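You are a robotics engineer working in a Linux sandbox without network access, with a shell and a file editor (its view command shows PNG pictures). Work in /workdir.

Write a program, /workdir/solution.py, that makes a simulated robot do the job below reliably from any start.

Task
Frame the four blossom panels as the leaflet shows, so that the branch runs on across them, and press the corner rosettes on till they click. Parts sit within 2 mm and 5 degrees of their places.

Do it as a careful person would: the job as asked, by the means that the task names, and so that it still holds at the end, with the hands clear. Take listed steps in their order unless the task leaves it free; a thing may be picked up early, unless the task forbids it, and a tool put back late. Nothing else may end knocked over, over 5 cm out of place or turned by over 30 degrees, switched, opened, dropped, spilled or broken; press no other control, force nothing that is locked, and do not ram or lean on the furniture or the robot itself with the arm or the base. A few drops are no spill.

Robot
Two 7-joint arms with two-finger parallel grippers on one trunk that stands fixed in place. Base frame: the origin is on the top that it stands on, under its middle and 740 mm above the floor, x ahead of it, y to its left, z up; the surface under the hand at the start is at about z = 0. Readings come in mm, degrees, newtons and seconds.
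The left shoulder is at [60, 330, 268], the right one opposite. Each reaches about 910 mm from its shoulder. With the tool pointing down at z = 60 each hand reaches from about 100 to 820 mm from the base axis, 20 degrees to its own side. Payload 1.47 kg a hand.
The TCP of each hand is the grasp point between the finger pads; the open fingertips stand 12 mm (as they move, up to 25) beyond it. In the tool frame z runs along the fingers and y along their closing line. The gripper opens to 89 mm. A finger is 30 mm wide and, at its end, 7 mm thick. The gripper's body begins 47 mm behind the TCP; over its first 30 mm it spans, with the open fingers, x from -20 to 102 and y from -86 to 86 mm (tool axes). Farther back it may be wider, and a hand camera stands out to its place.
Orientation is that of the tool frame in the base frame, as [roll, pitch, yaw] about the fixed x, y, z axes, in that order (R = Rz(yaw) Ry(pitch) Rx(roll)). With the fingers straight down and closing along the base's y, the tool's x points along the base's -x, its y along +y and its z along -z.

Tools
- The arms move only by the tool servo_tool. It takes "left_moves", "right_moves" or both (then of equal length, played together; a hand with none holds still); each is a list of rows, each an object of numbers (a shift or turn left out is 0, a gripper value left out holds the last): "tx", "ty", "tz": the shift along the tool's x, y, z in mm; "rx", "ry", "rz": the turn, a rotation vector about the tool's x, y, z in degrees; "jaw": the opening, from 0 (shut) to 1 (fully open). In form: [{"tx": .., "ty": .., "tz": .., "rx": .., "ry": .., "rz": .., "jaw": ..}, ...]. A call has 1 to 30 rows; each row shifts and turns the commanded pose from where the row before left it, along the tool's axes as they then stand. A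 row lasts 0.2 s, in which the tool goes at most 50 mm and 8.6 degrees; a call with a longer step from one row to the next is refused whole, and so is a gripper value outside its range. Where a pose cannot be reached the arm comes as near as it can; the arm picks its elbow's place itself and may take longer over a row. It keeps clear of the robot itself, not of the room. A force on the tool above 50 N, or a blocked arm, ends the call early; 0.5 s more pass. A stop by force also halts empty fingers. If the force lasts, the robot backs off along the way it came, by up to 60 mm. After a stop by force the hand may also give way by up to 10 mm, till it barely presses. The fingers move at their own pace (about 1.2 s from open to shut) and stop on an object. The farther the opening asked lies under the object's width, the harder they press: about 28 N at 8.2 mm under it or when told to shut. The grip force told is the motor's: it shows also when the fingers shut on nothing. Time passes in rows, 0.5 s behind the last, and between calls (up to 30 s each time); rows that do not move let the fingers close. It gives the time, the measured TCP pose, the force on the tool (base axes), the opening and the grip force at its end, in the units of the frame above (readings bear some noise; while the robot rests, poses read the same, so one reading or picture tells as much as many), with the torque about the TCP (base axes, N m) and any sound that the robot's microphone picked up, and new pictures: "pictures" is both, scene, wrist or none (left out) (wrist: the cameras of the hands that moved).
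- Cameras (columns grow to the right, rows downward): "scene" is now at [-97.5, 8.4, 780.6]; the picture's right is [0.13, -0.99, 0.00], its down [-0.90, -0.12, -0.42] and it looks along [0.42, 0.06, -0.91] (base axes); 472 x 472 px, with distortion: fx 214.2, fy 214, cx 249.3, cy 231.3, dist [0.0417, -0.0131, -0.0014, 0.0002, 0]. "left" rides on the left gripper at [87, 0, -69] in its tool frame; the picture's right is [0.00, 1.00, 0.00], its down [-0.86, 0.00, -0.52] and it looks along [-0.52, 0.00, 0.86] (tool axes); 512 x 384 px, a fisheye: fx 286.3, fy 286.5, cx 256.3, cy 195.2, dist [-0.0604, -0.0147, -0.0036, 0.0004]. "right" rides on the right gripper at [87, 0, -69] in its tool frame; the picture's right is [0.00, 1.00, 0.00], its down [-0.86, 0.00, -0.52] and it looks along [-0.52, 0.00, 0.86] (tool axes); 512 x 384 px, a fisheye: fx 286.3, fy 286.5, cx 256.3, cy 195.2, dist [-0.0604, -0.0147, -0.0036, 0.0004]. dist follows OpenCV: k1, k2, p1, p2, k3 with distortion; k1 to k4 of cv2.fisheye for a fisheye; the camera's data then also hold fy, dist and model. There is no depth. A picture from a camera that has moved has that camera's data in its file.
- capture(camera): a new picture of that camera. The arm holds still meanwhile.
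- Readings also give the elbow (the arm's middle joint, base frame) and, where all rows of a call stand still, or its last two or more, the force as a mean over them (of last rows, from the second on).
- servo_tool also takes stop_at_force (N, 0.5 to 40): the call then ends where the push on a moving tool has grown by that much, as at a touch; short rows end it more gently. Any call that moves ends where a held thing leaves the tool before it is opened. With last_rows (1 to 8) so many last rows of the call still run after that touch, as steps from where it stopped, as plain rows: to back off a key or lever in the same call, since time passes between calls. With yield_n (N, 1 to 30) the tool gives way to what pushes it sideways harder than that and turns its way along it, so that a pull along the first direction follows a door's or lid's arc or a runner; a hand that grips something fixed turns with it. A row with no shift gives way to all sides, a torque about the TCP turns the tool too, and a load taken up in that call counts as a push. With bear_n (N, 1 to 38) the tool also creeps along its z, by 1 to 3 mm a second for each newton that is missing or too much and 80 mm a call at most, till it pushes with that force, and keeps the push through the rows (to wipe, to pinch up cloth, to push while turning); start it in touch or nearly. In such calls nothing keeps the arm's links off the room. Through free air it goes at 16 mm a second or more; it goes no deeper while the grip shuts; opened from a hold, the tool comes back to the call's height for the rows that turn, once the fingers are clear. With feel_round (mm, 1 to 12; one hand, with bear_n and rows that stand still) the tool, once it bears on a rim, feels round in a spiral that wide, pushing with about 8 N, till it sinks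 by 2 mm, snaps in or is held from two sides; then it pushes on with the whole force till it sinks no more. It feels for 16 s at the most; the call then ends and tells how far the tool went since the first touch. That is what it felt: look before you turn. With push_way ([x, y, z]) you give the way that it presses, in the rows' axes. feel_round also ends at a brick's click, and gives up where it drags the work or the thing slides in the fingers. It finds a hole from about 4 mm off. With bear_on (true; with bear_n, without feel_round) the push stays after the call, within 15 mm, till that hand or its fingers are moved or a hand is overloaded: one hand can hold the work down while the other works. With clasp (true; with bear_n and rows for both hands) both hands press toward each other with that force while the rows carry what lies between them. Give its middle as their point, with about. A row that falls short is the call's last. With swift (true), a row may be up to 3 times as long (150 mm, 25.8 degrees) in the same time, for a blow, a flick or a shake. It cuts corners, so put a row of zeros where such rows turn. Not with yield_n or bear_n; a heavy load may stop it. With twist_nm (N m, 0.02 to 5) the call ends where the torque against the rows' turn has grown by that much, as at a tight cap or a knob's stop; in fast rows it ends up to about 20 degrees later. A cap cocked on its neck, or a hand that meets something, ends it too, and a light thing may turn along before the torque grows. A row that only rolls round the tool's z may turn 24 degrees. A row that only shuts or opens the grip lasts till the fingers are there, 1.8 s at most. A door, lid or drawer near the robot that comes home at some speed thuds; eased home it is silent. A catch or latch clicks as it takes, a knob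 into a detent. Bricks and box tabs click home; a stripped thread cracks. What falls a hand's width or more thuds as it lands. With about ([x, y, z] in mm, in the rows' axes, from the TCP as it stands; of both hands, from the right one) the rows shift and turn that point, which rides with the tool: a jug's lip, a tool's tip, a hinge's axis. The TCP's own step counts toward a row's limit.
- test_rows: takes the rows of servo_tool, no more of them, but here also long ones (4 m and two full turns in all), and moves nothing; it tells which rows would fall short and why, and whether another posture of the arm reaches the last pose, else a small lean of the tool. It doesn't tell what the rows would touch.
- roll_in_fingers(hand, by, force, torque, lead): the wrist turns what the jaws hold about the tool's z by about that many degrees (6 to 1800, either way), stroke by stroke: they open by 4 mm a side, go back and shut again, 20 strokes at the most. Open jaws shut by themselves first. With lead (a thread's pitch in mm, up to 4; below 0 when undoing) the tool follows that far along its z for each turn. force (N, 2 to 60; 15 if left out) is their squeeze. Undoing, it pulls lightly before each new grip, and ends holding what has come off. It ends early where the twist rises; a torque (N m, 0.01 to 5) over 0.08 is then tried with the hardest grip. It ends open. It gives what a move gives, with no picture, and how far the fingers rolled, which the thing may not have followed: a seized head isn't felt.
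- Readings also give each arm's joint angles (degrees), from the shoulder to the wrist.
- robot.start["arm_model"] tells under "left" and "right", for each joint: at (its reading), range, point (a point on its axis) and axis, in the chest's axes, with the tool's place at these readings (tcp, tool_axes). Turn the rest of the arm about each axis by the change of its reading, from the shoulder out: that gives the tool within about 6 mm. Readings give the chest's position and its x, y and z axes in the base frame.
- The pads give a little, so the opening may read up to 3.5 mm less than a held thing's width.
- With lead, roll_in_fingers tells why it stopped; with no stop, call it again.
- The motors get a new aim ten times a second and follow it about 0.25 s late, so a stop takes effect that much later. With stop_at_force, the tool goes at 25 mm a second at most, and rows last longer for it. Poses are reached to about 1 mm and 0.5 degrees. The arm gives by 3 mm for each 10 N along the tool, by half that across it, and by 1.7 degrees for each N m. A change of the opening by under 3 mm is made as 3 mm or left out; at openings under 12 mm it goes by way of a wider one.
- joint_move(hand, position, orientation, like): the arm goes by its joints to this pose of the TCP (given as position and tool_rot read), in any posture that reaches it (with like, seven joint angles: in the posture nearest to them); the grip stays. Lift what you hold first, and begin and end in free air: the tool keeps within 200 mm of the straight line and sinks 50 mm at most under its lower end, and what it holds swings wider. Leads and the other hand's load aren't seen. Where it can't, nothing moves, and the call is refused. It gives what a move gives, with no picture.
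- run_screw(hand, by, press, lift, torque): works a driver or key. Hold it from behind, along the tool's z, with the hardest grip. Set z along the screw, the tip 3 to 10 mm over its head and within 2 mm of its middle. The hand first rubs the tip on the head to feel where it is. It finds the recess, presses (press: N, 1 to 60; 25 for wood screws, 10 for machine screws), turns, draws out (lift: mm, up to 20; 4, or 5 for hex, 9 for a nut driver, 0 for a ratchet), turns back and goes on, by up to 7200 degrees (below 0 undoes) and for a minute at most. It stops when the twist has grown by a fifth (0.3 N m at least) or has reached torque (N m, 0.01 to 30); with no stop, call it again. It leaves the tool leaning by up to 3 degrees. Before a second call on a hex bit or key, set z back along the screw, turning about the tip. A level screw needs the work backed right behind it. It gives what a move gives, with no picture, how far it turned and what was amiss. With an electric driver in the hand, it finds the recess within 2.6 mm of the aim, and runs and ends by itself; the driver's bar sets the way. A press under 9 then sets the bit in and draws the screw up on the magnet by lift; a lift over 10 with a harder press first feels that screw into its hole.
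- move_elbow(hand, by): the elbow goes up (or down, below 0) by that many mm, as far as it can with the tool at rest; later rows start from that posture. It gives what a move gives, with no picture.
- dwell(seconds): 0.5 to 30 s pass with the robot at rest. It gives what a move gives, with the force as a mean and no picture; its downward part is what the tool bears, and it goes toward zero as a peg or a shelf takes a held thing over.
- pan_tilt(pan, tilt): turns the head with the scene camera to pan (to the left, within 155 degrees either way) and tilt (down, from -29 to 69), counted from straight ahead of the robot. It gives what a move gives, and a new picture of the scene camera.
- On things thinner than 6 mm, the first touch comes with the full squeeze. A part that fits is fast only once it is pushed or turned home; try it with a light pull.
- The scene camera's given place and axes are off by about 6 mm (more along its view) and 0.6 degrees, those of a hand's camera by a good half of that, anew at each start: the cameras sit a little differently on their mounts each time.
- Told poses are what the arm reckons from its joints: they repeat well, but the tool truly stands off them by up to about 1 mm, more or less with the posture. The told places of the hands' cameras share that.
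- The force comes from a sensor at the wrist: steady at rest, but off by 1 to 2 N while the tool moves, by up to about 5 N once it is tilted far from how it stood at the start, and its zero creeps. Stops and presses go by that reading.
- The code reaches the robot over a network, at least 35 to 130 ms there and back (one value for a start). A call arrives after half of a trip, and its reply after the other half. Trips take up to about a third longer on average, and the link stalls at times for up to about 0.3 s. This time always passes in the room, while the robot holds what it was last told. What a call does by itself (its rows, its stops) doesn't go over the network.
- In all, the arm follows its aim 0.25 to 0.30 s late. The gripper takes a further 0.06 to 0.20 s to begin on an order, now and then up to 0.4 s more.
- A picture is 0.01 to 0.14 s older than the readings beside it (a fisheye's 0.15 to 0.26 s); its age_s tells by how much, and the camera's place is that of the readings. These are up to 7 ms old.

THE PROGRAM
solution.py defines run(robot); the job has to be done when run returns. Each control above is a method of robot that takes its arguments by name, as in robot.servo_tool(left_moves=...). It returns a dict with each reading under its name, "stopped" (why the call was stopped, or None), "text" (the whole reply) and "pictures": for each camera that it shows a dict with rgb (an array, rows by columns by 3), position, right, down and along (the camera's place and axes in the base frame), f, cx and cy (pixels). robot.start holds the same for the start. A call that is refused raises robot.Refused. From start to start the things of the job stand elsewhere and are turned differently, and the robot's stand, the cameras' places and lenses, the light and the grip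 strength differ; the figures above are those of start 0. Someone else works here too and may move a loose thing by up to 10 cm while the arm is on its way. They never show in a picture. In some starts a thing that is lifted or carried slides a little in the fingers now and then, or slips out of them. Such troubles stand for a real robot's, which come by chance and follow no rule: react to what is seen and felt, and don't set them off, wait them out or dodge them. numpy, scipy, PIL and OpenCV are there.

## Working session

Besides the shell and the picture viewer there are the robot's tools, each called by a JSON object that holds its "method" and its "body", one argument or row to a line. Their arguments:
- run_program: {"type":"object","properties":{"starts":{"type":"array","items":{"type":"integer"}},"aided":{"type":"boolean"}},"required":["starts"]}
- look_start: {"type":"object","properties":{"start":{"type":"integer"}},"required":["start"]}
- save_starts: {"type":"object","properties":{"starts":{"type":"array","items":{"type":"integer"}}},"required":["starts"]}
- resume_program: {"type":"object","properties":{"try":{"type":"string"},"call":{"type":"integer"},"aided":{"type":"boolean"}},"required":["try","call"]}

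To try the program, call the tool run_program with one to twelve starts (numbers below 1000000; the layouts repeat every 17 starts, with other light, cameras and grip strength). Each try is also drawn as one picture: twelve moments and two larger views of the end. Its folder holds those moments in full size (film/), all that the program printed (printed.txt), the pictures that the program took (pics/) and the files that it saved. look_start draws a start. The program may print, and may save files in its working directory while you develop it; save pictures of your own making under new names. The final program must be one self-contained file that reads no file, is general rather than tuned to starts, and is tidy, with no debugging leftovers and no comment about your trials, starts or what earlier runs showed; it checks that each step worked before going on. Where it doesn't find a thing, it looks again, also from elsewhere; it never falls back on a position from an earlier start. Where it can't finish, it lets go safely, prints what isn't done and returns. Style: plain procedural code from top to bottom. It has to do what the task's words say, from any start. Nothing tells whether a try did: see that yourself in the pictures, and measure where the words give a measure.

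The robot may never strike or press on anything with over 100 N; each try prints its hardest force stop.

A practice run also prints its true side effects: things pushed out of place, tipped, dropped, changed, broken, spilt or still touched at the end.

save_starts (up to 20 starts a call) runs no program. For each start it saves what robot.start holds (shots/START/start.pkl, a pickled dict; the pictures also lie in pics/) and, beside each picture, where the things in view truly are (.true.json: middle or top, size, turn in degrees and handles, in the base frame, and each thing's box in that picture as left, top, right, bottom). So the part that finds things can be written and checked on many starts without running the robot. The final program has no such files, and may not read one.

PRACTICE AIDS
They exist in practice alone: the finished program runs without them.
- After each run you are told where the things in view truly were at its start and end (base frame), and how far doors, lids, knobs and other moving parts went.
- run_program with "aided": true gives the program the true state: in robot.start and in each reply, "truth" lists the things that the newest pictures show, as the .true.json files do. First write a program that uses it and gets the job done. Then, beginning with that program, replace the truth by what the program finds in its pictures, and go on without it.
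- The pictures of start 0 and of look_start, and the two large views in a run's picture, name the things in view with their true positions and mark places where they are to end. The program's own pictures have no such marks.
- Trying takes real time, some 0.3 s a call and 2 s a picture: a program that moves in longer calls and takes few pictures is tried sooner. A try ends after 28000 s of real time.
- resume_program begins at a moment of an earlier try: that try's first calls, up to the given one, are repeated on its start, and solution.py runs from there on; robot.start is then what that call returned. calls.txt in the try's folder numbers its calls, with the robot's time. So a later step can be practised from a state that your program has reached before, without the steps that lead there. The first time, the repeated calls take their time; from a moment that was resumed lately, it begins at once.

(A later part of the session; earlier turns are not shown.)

View /workdir/dev/a.png

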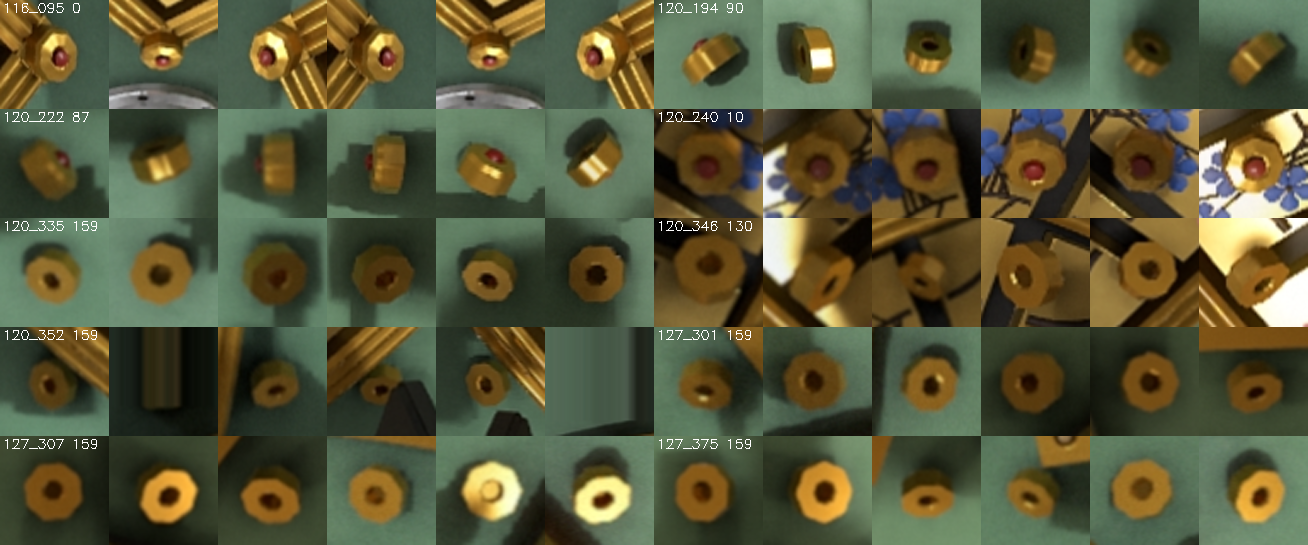

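```bash
cd /workdir && wc -l src/* && cat src/a_base.py src/b_cam.py
```

```text
  147 src/a_base.py
   79 src/b_cam.py
  355 src/c_fit.py
   89 src/c_stray.py
  337 src/d_arm.py
  179 src/e_plan.py
  402 src/f_job.py
   35 src/t_survey.py
   61 src/z_dev.py
 1684 total
"""Frames the four blossom panels: panels, long mouldings, short mouldings, rosettes.

Lengths are in mm and angles in degrees. A pose is a 4 x 4 matrix. A part's own frame has its
origin in the middle of its underside and x along its length.
"""
from contextlib import suppress
from itertools import islice, product
from types import SimpleNamespace

import cv2
import numpy as np
from numpy.linalg import inv, norm
from scipy.ndimage import gaussian_filter1d, map_coordinates
from scipy.spatial.transform import Rotation

HANDS = ("left", "right")
OTHER = {"left": "right", "right": "left"}
OUTWARD = {"left": 1, "right": -1}

# What the program knows at present: the last readings, the arms and the things on the table.
now = SimpleNamespace()


class Trouble(Exception):
    """A step did not work out."""


# ---------------------------------------------------------------- poses and solids

def pose(x=0.0, y=0.0, z=0.0, yaw=0.0, pitch=0.0, roll=0.0):
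    matrix = np.eye(4)
    matrix[:3, :3] = Rotation.from_euler("xyz", [roll, pitch, yaw], degrees=True).as_matrix()
    matrix[:3, 3] = x, y, z
    return matrix


def from_step(step):
    """The pose for a shift and a rotation vector."""
    matrix = np.eye(4)
    matrix[:3, :3] = cv2.Rodrigues(np.radians(step[3:6]))[0]
    matrix[:3, 3] = step[:3]
    return matrix


def step_between(start, end):
    """Shift and rotation vector from one pose to another, in the axes of the first."""
    change = inv(start) @ end
    return np.r_[change[:3, 3], Rotation.from_matrix(change[:3, :3]).as_rotvec(degrees=True)]


def carried(frame, points):
    return np.asarray(points, float) @ frame[:3, :3].T + frame[:3, 3]


def raised(frame, by):
    return pose(z=by) @ frame


def yaw_of(frame):
    return np.degrees(np.arctan2(frame[1, 0], frame[0, 0]))


def wrapped(angle):
    return (angle + 180) % 360 - 180


def unit(vectors):
    return vectors / (norm(vectors, axis=-1, keepdims=True) + 1e-12)


def prism(outline, low, high):
    """An upright convex prism, as ten planes (outward normal and offset), some of them repeated."""
    outline = np.asarray(outline, float)
    along = unit(np.roll(outline, -1, 0) - outline)
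    normals = np.c_[along[:, 1], -along[:, 0]]
    sides = np.c_[normals, np.zeros(len(outline)), -(normals * outline).sum(1)]
    return np.resize(np.vstack([sides, [0, 0, 1, -high], [0, 0, -1, low]]), (10, 4))


def oblong(x0, x1, y0, y1):
    (x0, x1), (y0, y1) = sorted((x0, x1)), sorted((y0, y1))
    return [(x0, y0), (x1, y0), (x1, y1), (x0, y1)]


def octagon(radius, x=0.0, y=0.0):
    """An octagon with flats toward x and y; the radius is that of its corners."""
    angles = np.radians(np.arange(22.5, 360, 45))
    return np.c_[x + radius * np.cos(angles), y + radius * np.sin(angles)]


def solids_at(frame, prisms):
    return np.array([prism(*shape) for shape in prisms]).reshape(-1, 10, 4) @ inv(frame)


def distance_to(solids, points):
    """Roughly how far each point is from the nearest solid; never more than it truly is."""
    return (np.tensordot(points, solids[..., :3], (-1, -1)) + solids[..., 3]).max(-1).min(-1, initial=np.inf)


def ray_lengths(solids, eye, rays):
    """How far each ray goes till it meets each solid (infinite where it misses)."""
    rate = np.tensordot(rays, solids[..., :3], (-1, -1)) + 1e-12
    reach = -(solids[..., :3] @ eye + solids[..., 3]) / rate
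    enter = np.where(rate < 0, reach, 0).max(-1)
    leave = np.where(rate > 0, reach, np.inf).min(-1)
    return np.where(enter < leave, enter, np.inf)


# ---------------------------------------------------------------- the kit

POCKET = (46.6, 140.6)
POCKET_X = (-93, -31, 31, 93)
POCKET_FLOOR, BOARD_TOP, FRAME_TOP, PEG_TOP, ROSETTE_TOP = 9, 12, 32, 40, 47
PEG_X, PEG_Y = 134, 88
CORNERS = list(product((-PEG_X, PEG_X), (-PEG_Y, PEG_Y)))

# The leaflet's picture: the panels from left to right, with the middles of their blossoms.
BLOSSOMS = {
    "white": [(54, -12), (15.5, 3)],
    "pink": [(33, -8), (0.5, 10), (-58, -8)],
    "red": [(62, 8), (44, -10), (-19, 7), (-44, -10)],
    "blue": [(39, 9), (-7, -8), (-27, 11), (-48, -8), (-67, 8)],
}

# Each kind of thing as prisms (outline, low, high), and its length and width.
PRISMS = {
    "panel": [(oblong(-70, 70, -23, 23), 0, 15.7)],
    "long": [(oblong(-121.5, 121.5, -12, 12), 0, 17.7)]
            + [(oblong(s * 121, s * 146, -12, 12), 0, 10) for s in (-1, 1)],
    "short": [(oblong(-76, 76, -12, 12), 0, 17.7)]
             + [(oblong(s * 75.5, s * 100, -12, 12), 10, 20) for s in (-1, 1)],
    "rosette": [(octagon(13.4), 0, 8), (octagon(11.3), 7.5, 11)],
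    "board": [(oblong(-146, 146, -100, 100), 0, POCKET_FLOOR)]
             + [(oblong(-146, 146, s * 71.5, s * 100), 8, BOARD_TOP) for s in (-1, 1)]
             + [(oblong(s * 117.5, s * 146, -99, 99), 8, BOARD_TOP) for s in (-1, 1)]
             + [(oblong(x - 6.5, x + 6.5, -99, 99), 8, BOARD_TOP) for x in (-62, 0, 62)],
}
# What is not gold on a part: the blossoms and a rosette's jewel.
TRIM = {name: [(octagon(11.8, *middle), 15, 18.5) for middle in middles] for name, middles in BLOSSOMS.items()}
TRIM["rosette"] = [(octagon(5), 10, 14.5)]
PEGS = [(octagon(4.5, x, y), BOARD_TOP, PEG_TOP) for x, y in CORNERS]
SIZE = {"panel": (140, 46), "long": (292, 24), "short": (200, 24), "rosette": (24, 24),
        "board": (292, 200), "leaflet": (420, 193)}
LEAFLET_HEIGHT = 265

# The parts in the leaflet's order, and how many there are of each.
COUNT = {"panel": 4, "long": 2, "short": 2, "rosette": 4}


# ---------------------------------------------------------------- cameras

CAMERA_MOUNT = pose(87, 0, -69, yaw=90, roll=-31.17)
# From this much green on, a pixel is too bright to show its colour.
GLARE = 240


def project(lens, camera, points):
    """The pixels at which a camera sees these points, and whether they are well inside its picture."""
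    local = (points - camera[:3, 3]) @ camera[:3, :3]
    sideways = norm(local[..., :2], axis=-1) + 1e-9
    angle = np.arctan2(sideways, local[..., 2])
    if lens["model"] == "fisheye":
        radius = angle * np.polyval([*lens["dist"][3::-1], 1], angle ** 2)
    else:
        slope = np.tan(np.minimum(angle, 1.0))
        radius = slope * np.polyval([lens["dist"][4], lens["dist"][1], lens["dist"][0], 1], slope ** 2)
    pixels = local[..., :2] * (radius / sideways)[..., None] * [lens["f"], lens["fy"]] + [lens["cx"], lens["cy"]]
    size = np.array(lens["rgb"].shape[1::-1])
    return pixels, (angle < 0.98) & (pixels > 4).all(-1) & (pixels < size - 5).all(-1)


def sample(image, pixels):
    """An image's channels at these pixels."""
    at = [pixels[..., 1], pixels[..., 0]]
    return np.stack([map_coordinates(channel, at, float, order=1, mode="nearest") for channel in np.moveaxis(image, 2, 0)], -1)


def tint_of(rgb):
    """Red and blue against green, as logarithms: a shadow leaves them much as they are."""
    logs = np.log(rgb + 6)
    return logs[..., [0, 2]] - logs[..., [1]]


def smoothed(lens):
    return cv2.GaussianBlur(lens["rgb"].astype(np.float32), (0, 0), 0.7)


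def table_tint(tint):
    greenish = (tint < -0.04).all(-1)
    return np.median(tint[greenish], axis=0)


def colours(tint, table):
    """Which pixels are gold and which are the table's green."""
    red, blue = np.moveaxis(tint - table, -1, 0)
    return (red > 0.2) & (blue < -0.22), (abs(red) < 0.14) & (abs(blue) < 0.2)


def look(hand):
    """A picture from a hand's camera, taken at rest, with the pose of the tool."""
    servo(hand, [{}], pictures="wrist")
    lens = now.read["pictures"][hand]
    tint = tint_of(smoothed(lens))
    if now.arms[hand].table_tint is None:
        now.arms[hand].table_tint = table_tint(tint)
    return SimpleNamespace(hand=hand, lens=lens, tool=tool_pose(hand), gap=finger_gap(hand), tint=tint)


def camera_of(view):
    return view.tool @ now.arms[view.hand].mount


def find_table(lens):
    """The table's top in a picture of the scene camera: its pose (y toward the wall) and size."""
    camera = np.eye(4)
    camera[:3] = np.transpose([lens[key] for key in ("right", "down", "along", "position")])
    x, y = np.meshgrid(np.arange(-700, 1300, 5.0), np.arange(-1300, 1300, 5.0))
    pixels, seen = project(lens, camera, np.dstack([x, y, 0 * x]))
    tint = tint_of(smoothed(lens))
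    green = colours(tint, table_tint(tint))[1] & (tint[..., 0] < -0.02)
    top = cv2.remap(green.astype(np.uint8), pixels.astype(np.float32), None, cv2.INTER_NEAREST) & seen
    count, labels, stats, _ = cv2.connectedComponentsWithStats(cv2.morphologyEx(top, cv2.MORPH_OPEN, np.ones((5, 5))))
    top = np.isin(labels, [i for i in range(1, count) if stats[i, cv2.CC_STAT_AREA] > 400])
    centre, size, yaw = cv2.minAreaRect(np.c_[x[top], y[top]].astype(np.float32))
    yaw = (yaw + 90 * (size[0] < size[1])) % 180 - 180
    return pose(*centre, yaw=yaw), (max(size), min(size))
```

```bash
cd /workdir && cat src/c_fit.py src/c_stray.py
```

```text
# ---------------------------------------------------------------- fitting outlines to pictures

# How far a pose may be from the guess: along x, y, z (mm) and about them (degrees).
ON_TABLE = np.array([10, 10, 0.7, 0.3, 0.2, 5])
GROUND = [(oblong(-3000, 3000, -3000, 3000), -100, -8)]
BOARD_NEARBY = np.array([4, 4, 0.3, 0.1, 0.1, 1.5])
# The tint of the board's dark grey against that of the table's green.
BOARD_TINT = (0.29, 0.16)


def edges_of(outline, low, high, upright=True):
    """Points on a prism's edges, each with the edge's direction and the normals of its two faces."""
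    corners = np.c_[outline, np.zeros(len(outline))]
    sides = np.roll(corners, -1, 0) - corners
    up = np.array([0, 0, 1.0])
    normals = unit(np.cross(sides, up))
    edges = []
    for corner, side, normal, before in zip(corners, sides, normals, np.roll(normals, 1, 0)):
        count = int(np.clip(np.sqrt(norm(side)) * 2, 3, 28))
        for share in np.linspace(0, 1, count + 2)[1:-1]:
            edges += [(corner + share * side + z * up, unit(side), normal, face)
                      for z, face in ((low, -up), (high, up))]
        if upright:
            edges += [(corner + z * up, up, normal, before) for z in np.linspace(low, high, 5)[1:-1]]
    return edges


EDGES = {kind: np.array([edge for shape in shapes for edge in edges_of(*shape)])
         for kind, shapes in PRISMS.items()}
EDGES["board"] = np.array(edges_of(oblong(-146, 146, -100, 100), 0, BOARD_TOP) + [
    edge for x in POCKET_X for edge in edges_of(
        oblong(x - POCKET[0] / 2, x + POCKET[0] / 2, -POCKET[1] / 2, POCKET[1] / 2)[::-1],
        POCKET_FLOOR, BOARD_TOP, upright=False)])


def thing(kind, frame, name=None):
    return SimpleNamespace(kind=kind, name=name or kind, pose=frame, seat=None, astray=False)


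def put_board(frame):
    """Notes where the board is, and with it what is seated on it."""
    now.board.pose = frame
    for part in now.parts:
        if part.seat is not None:
            part.pose = frame @ part.seat


def finger_solids(view):
    """The fingers and their linkage, as they stand in a picture."""
    inner, shapes = view.gap / 2 - 0.5, []
    for side in (-1, 1):
        shapes += [(oblong(-16, 16, side * inner, side * (inner + 9.5)), 0, finger_length(view.gap) + 1),
                   (oblong(-17, 17, side * inner, side * (inner + 18)), -38, 8),
                   (oblong(-24, 24, side * inner, side * 95), -90, -22)]
    return solids_at(view.tool, shapes + [(oblong(-60, 38, -55, 55), -130, -48)])


def is_sunk(item):
    """A panel in its pocket shows by its bright top face alone; all else by its colour's outline."""
    return item.kind == "panel" and item.seat is not None


def visible_edges(view, item):
    """Which edge points of a thing lie on its outline in this view, with the table or board behind.

    Also gives these points, the edge's direction, the way outward and whether the table is behind."""
    eye = camera_of(view)[:3, 3]
    points = carried(item.pose, EDGES[item.kind][:, 0])
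    along, one_face, other_face = np.moveaxis(EDGES[item.kind][:, 1:] @ item.pose[:3, :3].T, 1, 0)
    rays = points - eye
    chosen = other_face[:, 2] > 0.9 if is_sunk(item) else (rays * one_face).sum(1) * (rays * other_face).sum(1) < 0
    chosen &= project(view.lens, camera_of(view), points)[1]
    outward = unit(np.cross(along, rays))
    outward *= np.sign((outward * (one_face + other_face * (not is_sunk(item)))).sum(1))[:, None]
    groups = [solids_at(item.pose, PRISMS[item.kind]), solids_at(np.eye(4), GROUND),
              solids_at(now.board.pose, PRISMS["board"]), solids_at(now.board.pose, PEGS), finger_solids(view), now.tall]
    groups += [solids_at(part.pose, PRISMS[part.kind]) for part in now.parts if part is not item]
    groups += [solids_at(part.pose, TRIM.get(part.name, [])) for part in now.parts]
    owner = np.repeat(np.arange(len(groups)), [len(group) for group in groups])
    inside, *outside = (owner[ray_lengths(np.vstack(groups), eye, unit(rays[chosen]) + aside * outward[chosen]).argmin(1)]
                        for aside in (-0.008, 0.002, 0.012))
    backdrop = (0, 1) if item.kind == "board" else (0, 2) if is_sunk(item) else (1, 2)
    clear = (inside == 0) & np.isin(outside, backdrop).all(0)
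    chosen[chosen] = clear
    return chosen, points[chosen], along[chosen], outward[chosen], outside[1][clear] == 1


def edge_marks(view, item, reach):
    """Looks across a thing's outline, `reach` pixels either way, for where its colour ends."""
    chosen, points, along, outward, on_green = visible_edges(view, item)
    pixels, ahead, beside = (project(view.lens, camera_of(view), points + d)[0] for d in (0, along, outward))
    tangent = unit(ahead - pixels)
    normal = tangent[:, ::-1] * [1, -1]
    normal *= np.sign((normal * (beside - pixels)).sum(1))[:, None]
    steps = np.arange(-reach - 3.5, reach + 3.6, 0.25)
    at = pixels[:, None] + steps[:, None] * normal[:, None]
    profile = np.mean([sample(view.lens["rgb"], at + aside * tangent[:, None]) for aside in (-2, -1, 0, 1, 2)], axis=0)
    backdrop = now.arms[view.hand].table_tint + np.outer(~on_green, BOARD_TINT)
    shade = np.tanh(norm(tint_of(profile) - backdrop[:, None], axis=2) / 0.35)
    if is_sunk(item):
        shade = np.sqrt(profile) @ (0.1, 0.1, 0)
    elif item.kind in ("panel", "board"):
        shade[~on_green] = np.log(profile[~on_green] + 12) @ ((1, 0, -1) if item.kind == "panel" else (0, -1, 0))
    fall = -4 * gaussian_filter1d(shade, 3, axis=1, order=1, mode="nearest")
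    peak = (fall * (1 - 0.4 * (steps / steps[-1]) ** 2))[:, 12:-12].argmax(1) + 12
    rows = np.arange(len(peak))
    found, middle = fall[rows, peak] > 0.05, peak

    # The edge lies where the colour is half way from that inside to that outside.
    for _ in range(2):
        centre = np.clip(np.round(middle).astype(int), 12, len(steps) - 13)
        window = profile[rows[:, None], centre[:, None] + np.arange(-12, 13)]
        window -= window[:, -4:].mean(1, keepdims=True)
        contrast = window[:, :4].mean(1, keepdims=True)
        inside = np.clip((window * contrast).sum(2) / ((contrast ** 2).sum(2) + 1e-6), 0, 1)
        middle = np.clip(centre + 17 * (inside[:, 4:-4].mean(1) - 0.5), peak - 7, peak + 7)
    shift = steps[0] + middle / 4
    return SimpleNamespace(
        view=view, points=points, pixels=pixels + shift[:, None] * normal, normal=normal, shift=shift,
        found=found & (abs(shift) < reach), lengthwise=abs(EDGES[item.kind][chosen, 1, 0]) > 0.7)


def misfit(marks, camera, motion):
    """How many pixels the outline, moved by `motion`, is off the marks."""
    pixels = project(marks.view.lens, camera, carried(motion, marks.points))[0]
    return ((pixels - marks.pixels) * marks.normal).sum(1)[marks.found]


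def best_step(residuals, guess, spread, scale):
    """The step with the least residuals, outliers aside, that stays near the guess."""
    step = np.zeros(len(spread))
    errors = residuals(step)
    slopes = np.transpose([(residuals(d) - errors) / 0.01 for d in 0.01 * np.eye(len(spread))])
    for factor in (4, 3, 2, 1.5, 1, 1, 1):
        weights = 1 / (1 + ((errors + slopes @ step) / (factor * scale)) ** 2)
        normal = slopes.T * weights @ slopes + np.diag(spread ** -2.0)
        step = np.linalg.solve(normal, guess * spread ** -2.0 - slopes.T * weights @ errors)
    return step


def fit(item, views, spread, reach=8, axes=None):
    """Moves a thing, and what is seated on it, till its outline lies on the pictures' edges.

    The spread holds in the thing's own frame, or in `axes` if that is given. Returns the share of
    the outline that then lies on an edge, along the thing or across it, whichever is less."""
    members = [item] + [part for part in now.parts if item is now.board and part.seat is not None]
    guess = item.pose if axes is None else axes
    pivot = inv(item.pose) @ guess
    for search in [reach] * 2 + [r for r in (8, 4) if r < reach] + [3, 2]:
        marks = [edge_marks(view, member, search) for view in views for member in members]
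        frame = item.pose @ pivot

        def residuals(step):
            motion = frame @ from_step(step) @ inv(frame)
            return np.concatenate([misfit(m, camera_of(m.view), motion) for m in marks])

        step = best_step(residuals, step_between(frame, guess), spread, 0.2 + search / 8)
        item.pose = frame @ from_step(step) @ inv(pivot)
        if item is now.board:
            put_board(item.pose)
    marks = [edge_marks(view, member, 3) for view in views for member in members]
    good = np.concatenate([m.found & (abs(m.shift) < 2) for m in marks])
    lengthwise = np.concatenate([m.lengthwise for m in marks])
    groups = [] if item.kind in ("rosette", "board") else [good[lengthwise], good[~lengthwise]]
    return min([good.sum() / max(len(good), 8)] + [group.mean() for group in groups if len(group) > 3])


def calibrate(views):
    """Finds how the cameras truly sit on the hands, from views of the board as it lies still."""
    spread = np.r_[ON_TABLE * [1, 1, 0.3, 0.1, 0.1, 1], np.tile([1.5, 1.5, 1.5, 0.3, 0.3, 0.3], 2)]
    level = pose(*now.board.pose[:2, 3], yaw=yaw_of(now.board.pose))
    for search in (8, 8, 4, 2, 2):
        marks = [edge_marks(view, now.board, search) for view in views]
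        frames = [now.board.pose] + [now.arms[hand].mount for hand in HANDS]

        def stepped(step):
            return [frame @ from_step(part) for frame, part in zip(frames, step.reshape(3, 6))]

        def residuals(step):
            board, *mounts = stepped(step)
            return np.concatenate([misfit(m, m.view.tool @ mounts[HANDS.index(m.view.hand)], board @ inv(frames[0]))
                                   for m in marks])

        guess = np.concatenate([step_between(*pair) for pair in zip(frames, (level, CAMERA_MOUNT, CAMERA_MOUNT))])
        now.board.pose, now.arms["left"].mount, now.arms["right"].mount = stepped(
            best_step(residuals, guess, spread, 0.4 + search / 8))


# ---------------------------------------------------------------- finding things on the table

CELL = 2.5


def table_maps(views):
    """The table from straight above: the cells' places and how gold and how green each one is."""
    x, y = np.meshgrid(*(np.arange(-size / 2 - 20, size / 2 + 20, CELL) for size in now.table_size))
    cells = carried(now.table, np.dstack([x, y, 0 * x + 10]))
    gold_sum, green_sum, total = 0, 0, 1e-6
    for view in views:
        eye = camera_of(view)[:3, 3]
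        pixels, seen = project(view.lens, camera_of(view), cells)
        if now.leaflet is not None:
            seen[seen] = ray_lengths(now.leaflet, eye, cells[seen] - eye)[:, 0] > 1
        tint = cv2.remap(view.tint, pixels.astype(np.float32), None, cv2.INTER_LINEAR)
        gold, green = colours(tint, now.arms[view.hand].table_tint)
        weight = seen * unit(eye - cells)[..., 2] ** 6
        gold_sum, green_sum = gold_sum + weight * gold, green_sum + weight * green
        total = total + weight * np.where(gold | green, 1, 0.1)
    on_top = (abs(x) < now.table_size[0] / 2) & (abs(y) < now.table_size[1] / 2)
    return cells, np.float32(on_top * gold_sum / total), np.float32(green_sum / total)


def oblong_scores(image, kind, angles):
    """For each cell, how well a lone oblong of this kind matches the map there, and at which angle."""
    length, width = SIZE[kind]
    span = np.arange(-np.ceil((np.hypot(length, width) / 2 + 20) / CELL), 0)
    span = np.r_[span, 0, -span[::-1]] * CELL
    x, y = np.meshgrid(span, span)
    best, best_angle = np.full(image.shape, -9.0), np.zeros(image.shape)
    for angle in angles:
        cos, sin = np.cos(np.radians(angle)), np.sin(np.radians(angle))
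        past_end, past_side = abs(x * cos + y * sin) - length / 2, abs(y * cos - x * sin) - width / 2
        inside = (past_end < 0) & (past_side < 0)
        rim = inside & (np.maximum(past_end, past_side) > -12)
        ends = (past_side < 0) & (abs(past_end - 7) < 5)
        sides = (past_end < 0) & (abs(past_side - 7) < 5)
        kernel = sum(weight * zone / zone.sum() for weight, zone in zip((0.5, 0.5, -0.5, -0.5), (inside, rim, ends, sides)))
        score = cv2.filter2D(image, -1, np.float32(kernel), borderType=cv2.BORDER_REPLICATE)
        best_angle[score > best] = angle
        best = np.maximum(best, score)
    return best, best_angle


def covered(cells, item, margin):
    """Which cells lie under a thing or within a margin of it."""
    local = carried(inv(item.pose), cells)[..., :2]
    return (abs(local) < np.array(SIZE[item.kind]) / 2 + margin).all(-1)


def find_oblongs(cells, image, kind, angles, count, least):
    """The best matches for a kind of thing in a map, best first."""
    score, angle = oblong_scores(image, kind, angles)
    found = []
    while len(found) < count and score.max() > least:
        at = np.unravel_index(score.argmax(), score.shape)
        found.append(thing(kind, pose(*cells[at][:2], yaw=yaw_of(now.table) + angle[at])))
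        score[covered(cells, found[-1], SIZE[kind][1] / 2 - 2)] = -9
    return found


def blossom_matches(panel, views):
    """How like each of the leaflet's panels this one looks: {(name, turn): correlation}."""
    spots = np.array([(x, y, 17) for x in range(-68, 69, 2) for y in range(-20, 21, 2)], float)
    points, matches = carried(panel.pose, spots), dict.fromkeys(product(BLOSSOMS, (0, 180)), 0.0)
    for view in views:
        eye = camera_of(view)[:3, 3]
        pixels, seen = project(view.lens, camera_of(view), points)
        seen &= ray_lengths(np.vstack([finger_solids(view), now.tall]), eye, points - eye).min(1) > 1
        seen &= sample(view.lens["rgb"], pixels)[:, 1] < GLARE
        if seen.mean() < 0.3:
            continue
        blueness = sample(view.tint, pixels[seen])[:, 1]
        for name, turn in matches:
            middles = np.cos(np.radians(turn)) * np.array(BLOSSOMS[name])
            petals = norm(spots[seen, None, :2] - middles, axis=2).min(1) < 10
            matches[name, turn] += unit(petals - petals.mean()) @ unit(blueness - blueness.mean()) / len(views)
    return matches


def name_panel(panel, views):
    """Names a panel by its blossoms and turns its frame the way the leaflet has it."""
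    matches = blossom_matches(panel, views)
    done = [other.name for other in seated("panel")]
    name, turn = max((match for match in matches if match[0] not in done), key=matches.get)
    if panel.name not in BLOSSOMS or matches[name, turn] > 0.35:
        panel.name, panel.pose = name, panel.pose @ pose(yaw=turn)


def views_of(item, views, count):
    """The views that show a thing best."""
    middle = item.pose[:3, 3]

    def merit(view):
        return visible_edges(view, item)[0].sum() / norm(camera_of(view)[:3, 3] - middle) ** 2

    near = [view for view in views if project(view.lens, camera_of(view), middle)[1]]
    return sorted(near, key=merit, reverse=True)[:count]


def fit_loose(part, views, reach):
    """Fits a part that lies on the table; for a rosette it tries several turns of its corners."""
    if part.kind != "rosette":
        return fit(part, views, ON_TABLE, reach)
    results, guess = [], part.pose
    for turn in (0, 15, -15):
        part.pose = guess @ pose(yaw=turn)
        quality = fit(part, views, ON_TABLE * [1, 1, 1, 1, 1, 10], reach)
        shifts = np.concatenate([edge_marks(view, part, 2).shift for view in views])
        results.append((np.sum(np.exp(-(shifts / 0.7) ** 2)) / max(len(shifts), 8), quality, part.pose))
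    _, quality, found = max(results, key=lambda result: result[0])
    part.pose = found @ pose(yaw=45 * round(wrapped(yaw_of(guess) - yaw_of(found)) / 45))
    return quality


def find_board(views):
    """Finds the board and the leaflet."""
    cells, _, green = table_maps(views)
    boards = find_oblongs(cells, 1 - green, "board", range(0, 180, 2), 1, 0.4)
    if not boards:
        raise Trouble("the board is not to be seen")
    if now.leaflet is None:
        green[covered(cells, boards[0], 8)] = 1
        leaflets = find_oblongs(cells, 1 - green, "leaflet", range(-30, 31), 1, 0.35)
        if not leaflets:
            raise Trouble("the leaflet is not to be seen")
        now.leaflet = leaflet_solid(leaflets[0].pose)
        now.tall = np.vstack([now.tall, now.leaflet])
    upward = now.table[:3, 1] if now.board is None else now.board.pose[:3, 1]
    now.board = boards[0]
    now.parts = [part for part in now.parts if part.seat is not None]
    put_board(now.board.pose @ pose(yaw=180 * (now.board.pose[:3, 1] @ upward < 0)))
    fit(now.board, views_of(now.board, views, 3), ON_TABLE)


def find_parts(views):
    """Lists the parts that lie flat on the table."""
    cells, gold, _ = table_maps(views)
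    gold[covered(cells, now.board, 4)] = 0
    for kind in ("long", "panel", "short", "rosette"):
        for part in now.parts:
            gold[covered(cells, part, 4)] = 0
        missing = COUNT[kind] - len(seated(kind))
        if missing:
            now.parts += find_oblongs(cells, gold, kind, [0] if kind == "rosette" else range(0, 180, 2), missing, 0.45)
    for part in loose_parts():
        best = views_of(part, views, 3)
        if not best or fit_loose(part, best[:2], 6) < 0.4:
            now.parts = [other for other in now.parts if other is not part]
        elif part.kind == "panel":
            name_panel(part, best)


def loose_parts():
    return [part for part in now.parts if part.seat is None]


def strays():
    """The parts that were taken up and are not known to lie in their seats or flat on the table."""
    return [part for part in now.parts if part.astray]


def seated(kind):
    return [part for part in now.parts if part.kind == kind and part.seat is not None]


# ---------------------------------------------------------------- finding a part that has fallen on something

# Pictures are laid out on a level sheet of cells round the place, at this height.
SHEET_HEIGHT, SHEET_CELL, SHEET_CELLS = 25, 2, 260


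def first_met(part, eye, cells, hiding):
    """Along the rays through these cells: the height of the first thing other than the part, and if it is gold."""
    others = [other for other in now.parts if other is not part]
    gold = [solids_at(other.pose, PRISMS[other.kind]) for other in others]
    plain = [solids_at(other.pose, TRIM[other.name]) for other in others if other.name in TRIM]
    plain += [solids_at(now.board.pose, PRISMS["board"]), solids_at(pose(z=8), GROUND), *hiding]
    lengths = np.array([ray_lengths(solids, eye, cells - eye).min(-1) for solids in gold + plain])
    return eye[2] + lengths.min(0) * (SHEET_HEIGHT - eye[2]), lengths.argmin(0) < len(gold)


def sheet_of(view, part, cells):
    """What a view shows on the sheet (1 gold, -1 not gold, 0 unclear) and what it would show without the part."""
    eye = camera_of(view)[:3, 3]
    pixels, seen = project(view.lens, camera_of(view), cells)
    rgb = sample(smoothed(view.lens), pixels)
    red, blue = np.moveaxis(tint_of(rgb) - now.arms[view.hand].table_tint, -1, 0)
    shown = np.clip(np.minimum(red - 0.2, -0.22 - blue) / 0.15, -1, 1)
    shown[np.where(shown > 0, rgb[..., 0] < 40, rgb[..., 0] > GLARE)] = 0
    shown[red > 1.1] = -1
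    heights, gold = first_met(part, eye, cells, [solids_at(now.board.pose, PEGS), finger_solids(view), now.tall])
    return SimpleNamespace(eye=eye, shown=shown, gold=gold, heights=np.where(seen, heights, np.inf))


def skin(part):
    """Small patches of a part's surface: their middles, their normals times their areas, and which are gold."""
    size = np.array([*SIZE[part.kind], PRISMS[part.kind][0][2] if part.kind == "panel" else 11 if part.kind == "rosette" else 20])
    counts = np.ceil(size / (size.prod() / 500) ** (1 / 3)).astype(int)
    cell, solids = size / counts, solids_at(np.eye(4), PRISMS[part.kind])
    centres = (np.array(list(np.ndindex(*counts))) + 0.5) * cell - size * (0.5, 0.5, 0)
    centres = centres[distance_to(solids, centres) < 0.1]
    patches = [(centre + way * cell / 2, way * cell.prod() / cell) for way in np.vstack([np.eye(3), -np.eye(3)])
               for centre in centres[distance_to(solids, centres + way * cell) > 0.1]]
    points, areas = np.moveaxis(patches, 1, 0)
    return points, areas, distance_to(solids_at(np.eye(4), TRIM.get(part.name, [])), points) > 0


def locate(part, views, spread):
    """Finds how a part lies, on whatever it has come down on, by trying many poses about its last one.

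    The best pose is the lowest that accounts for where the pictures show gold and where they do not.
    Tells whether it does so well enough."""
    span = (np.arange(SHEET_CELLS) - SHEET_CELLS / 2) * SHEET_CELL
    cells = np.array(list(product(part.pose[0, 3] + span, part.pose[1, 3] + span, [SHEET_HEIGHT])))
    ground = first_met(part, np.r_[part.pose[:2, 3], 1e5], cells, [])[0]
    sheets = [sheet_of(view, part, cells) for view in views]
    body, areas, gold = skin(part)

    def cell_at(xy):
        return np.clip(np.rint((xy - cells[0, :2]) / SHEET_CELL), 0, SHEET_CELLS - 1).astype(int) @ (SHEET_CELLS, 1)

    def judge(poses):
        """Lifts the poses onto what lies under them; gives what each explains and what share of it fits."""
        turns = Rotation.from_euler("xyz", poses[:, :2:-1], degrees=True).as_matrix().transpose(0, 2, 1)
        points = body @ turns + poses[:, None, :3]
        lift = np.maximum((ground[cell_at(points[..., :2])] + 0.5 - points[..., 2]).max(1), 0)
        poses[:, 2] += lift
        points[..., 2] += lift[:, None]
        gain, fitting, clear = 0, 0, 1
        for sheet in sheets:
            rays = points - sheet.eye
            at = cell_at(sheet.eye[:2] + rays[..., :2] * (SHEET_HEIGHT - sheet.eye[2]) / rays[..., 2:])
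            facing = np.maximum(unit((turns @ (sheet.eye - poses[:, :3])[..., None])[..., 0]) @ areas.T, 0)
            shown = sheet.shown[at] * (points[..., 2] > sheet.heights[at] - 1) * facing
            gain += (shown * (1.0 * gold - sheet.gold[at])).sum(1) / np.prod(SIZE[part.kind]) / len(sheets)
            fitting, clear = fitting + np.maximum(shown * (2 * gold - 1), 0).sum(1), clear + abs(shown).sum(1)
        return gain, fitting / clear

    dice = np.random.default_rng(0)
    poses = np.r_[part.pose[:2, 3], 0, yaw_of(part.pose), 0, 0] + dice.normal(size=(12000, 6)) * [1, 1, 0, 1, 0, 0] * spread
    for scale in np.geomspace(1.5, 0.08, 16):
        gain, share = np.hstack([judge(some) for some in np.array_split(poses, 12)])
        order = np.argsort(0.0005 * poses[:, 2] + abs(poses[:, 4:]) @ (0.0005, 0.002) - gain)
        x, y, z, yaw, pitch, roll = best = poses[order[0]]
        poses = poses[order[:150]].repeat(16, 0) + scale * dice.normal((0, 0, -0.5, 0, 0, 0), 1, (2400, 6)) * [5, 5, 6, 4, 4, 6]
        poses[0] = best
        poses[:, 4:] = np.clip(poses[:, 4:], -40, 40)
    now.debug = gain[order[0]], share[order[0]]
    if gain[order[0]] < 0.015 or share[order[0]] < 0.75:
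        return False
    part.pose = pose(x, y, z, yaw, pitch, roll)
    return True
```

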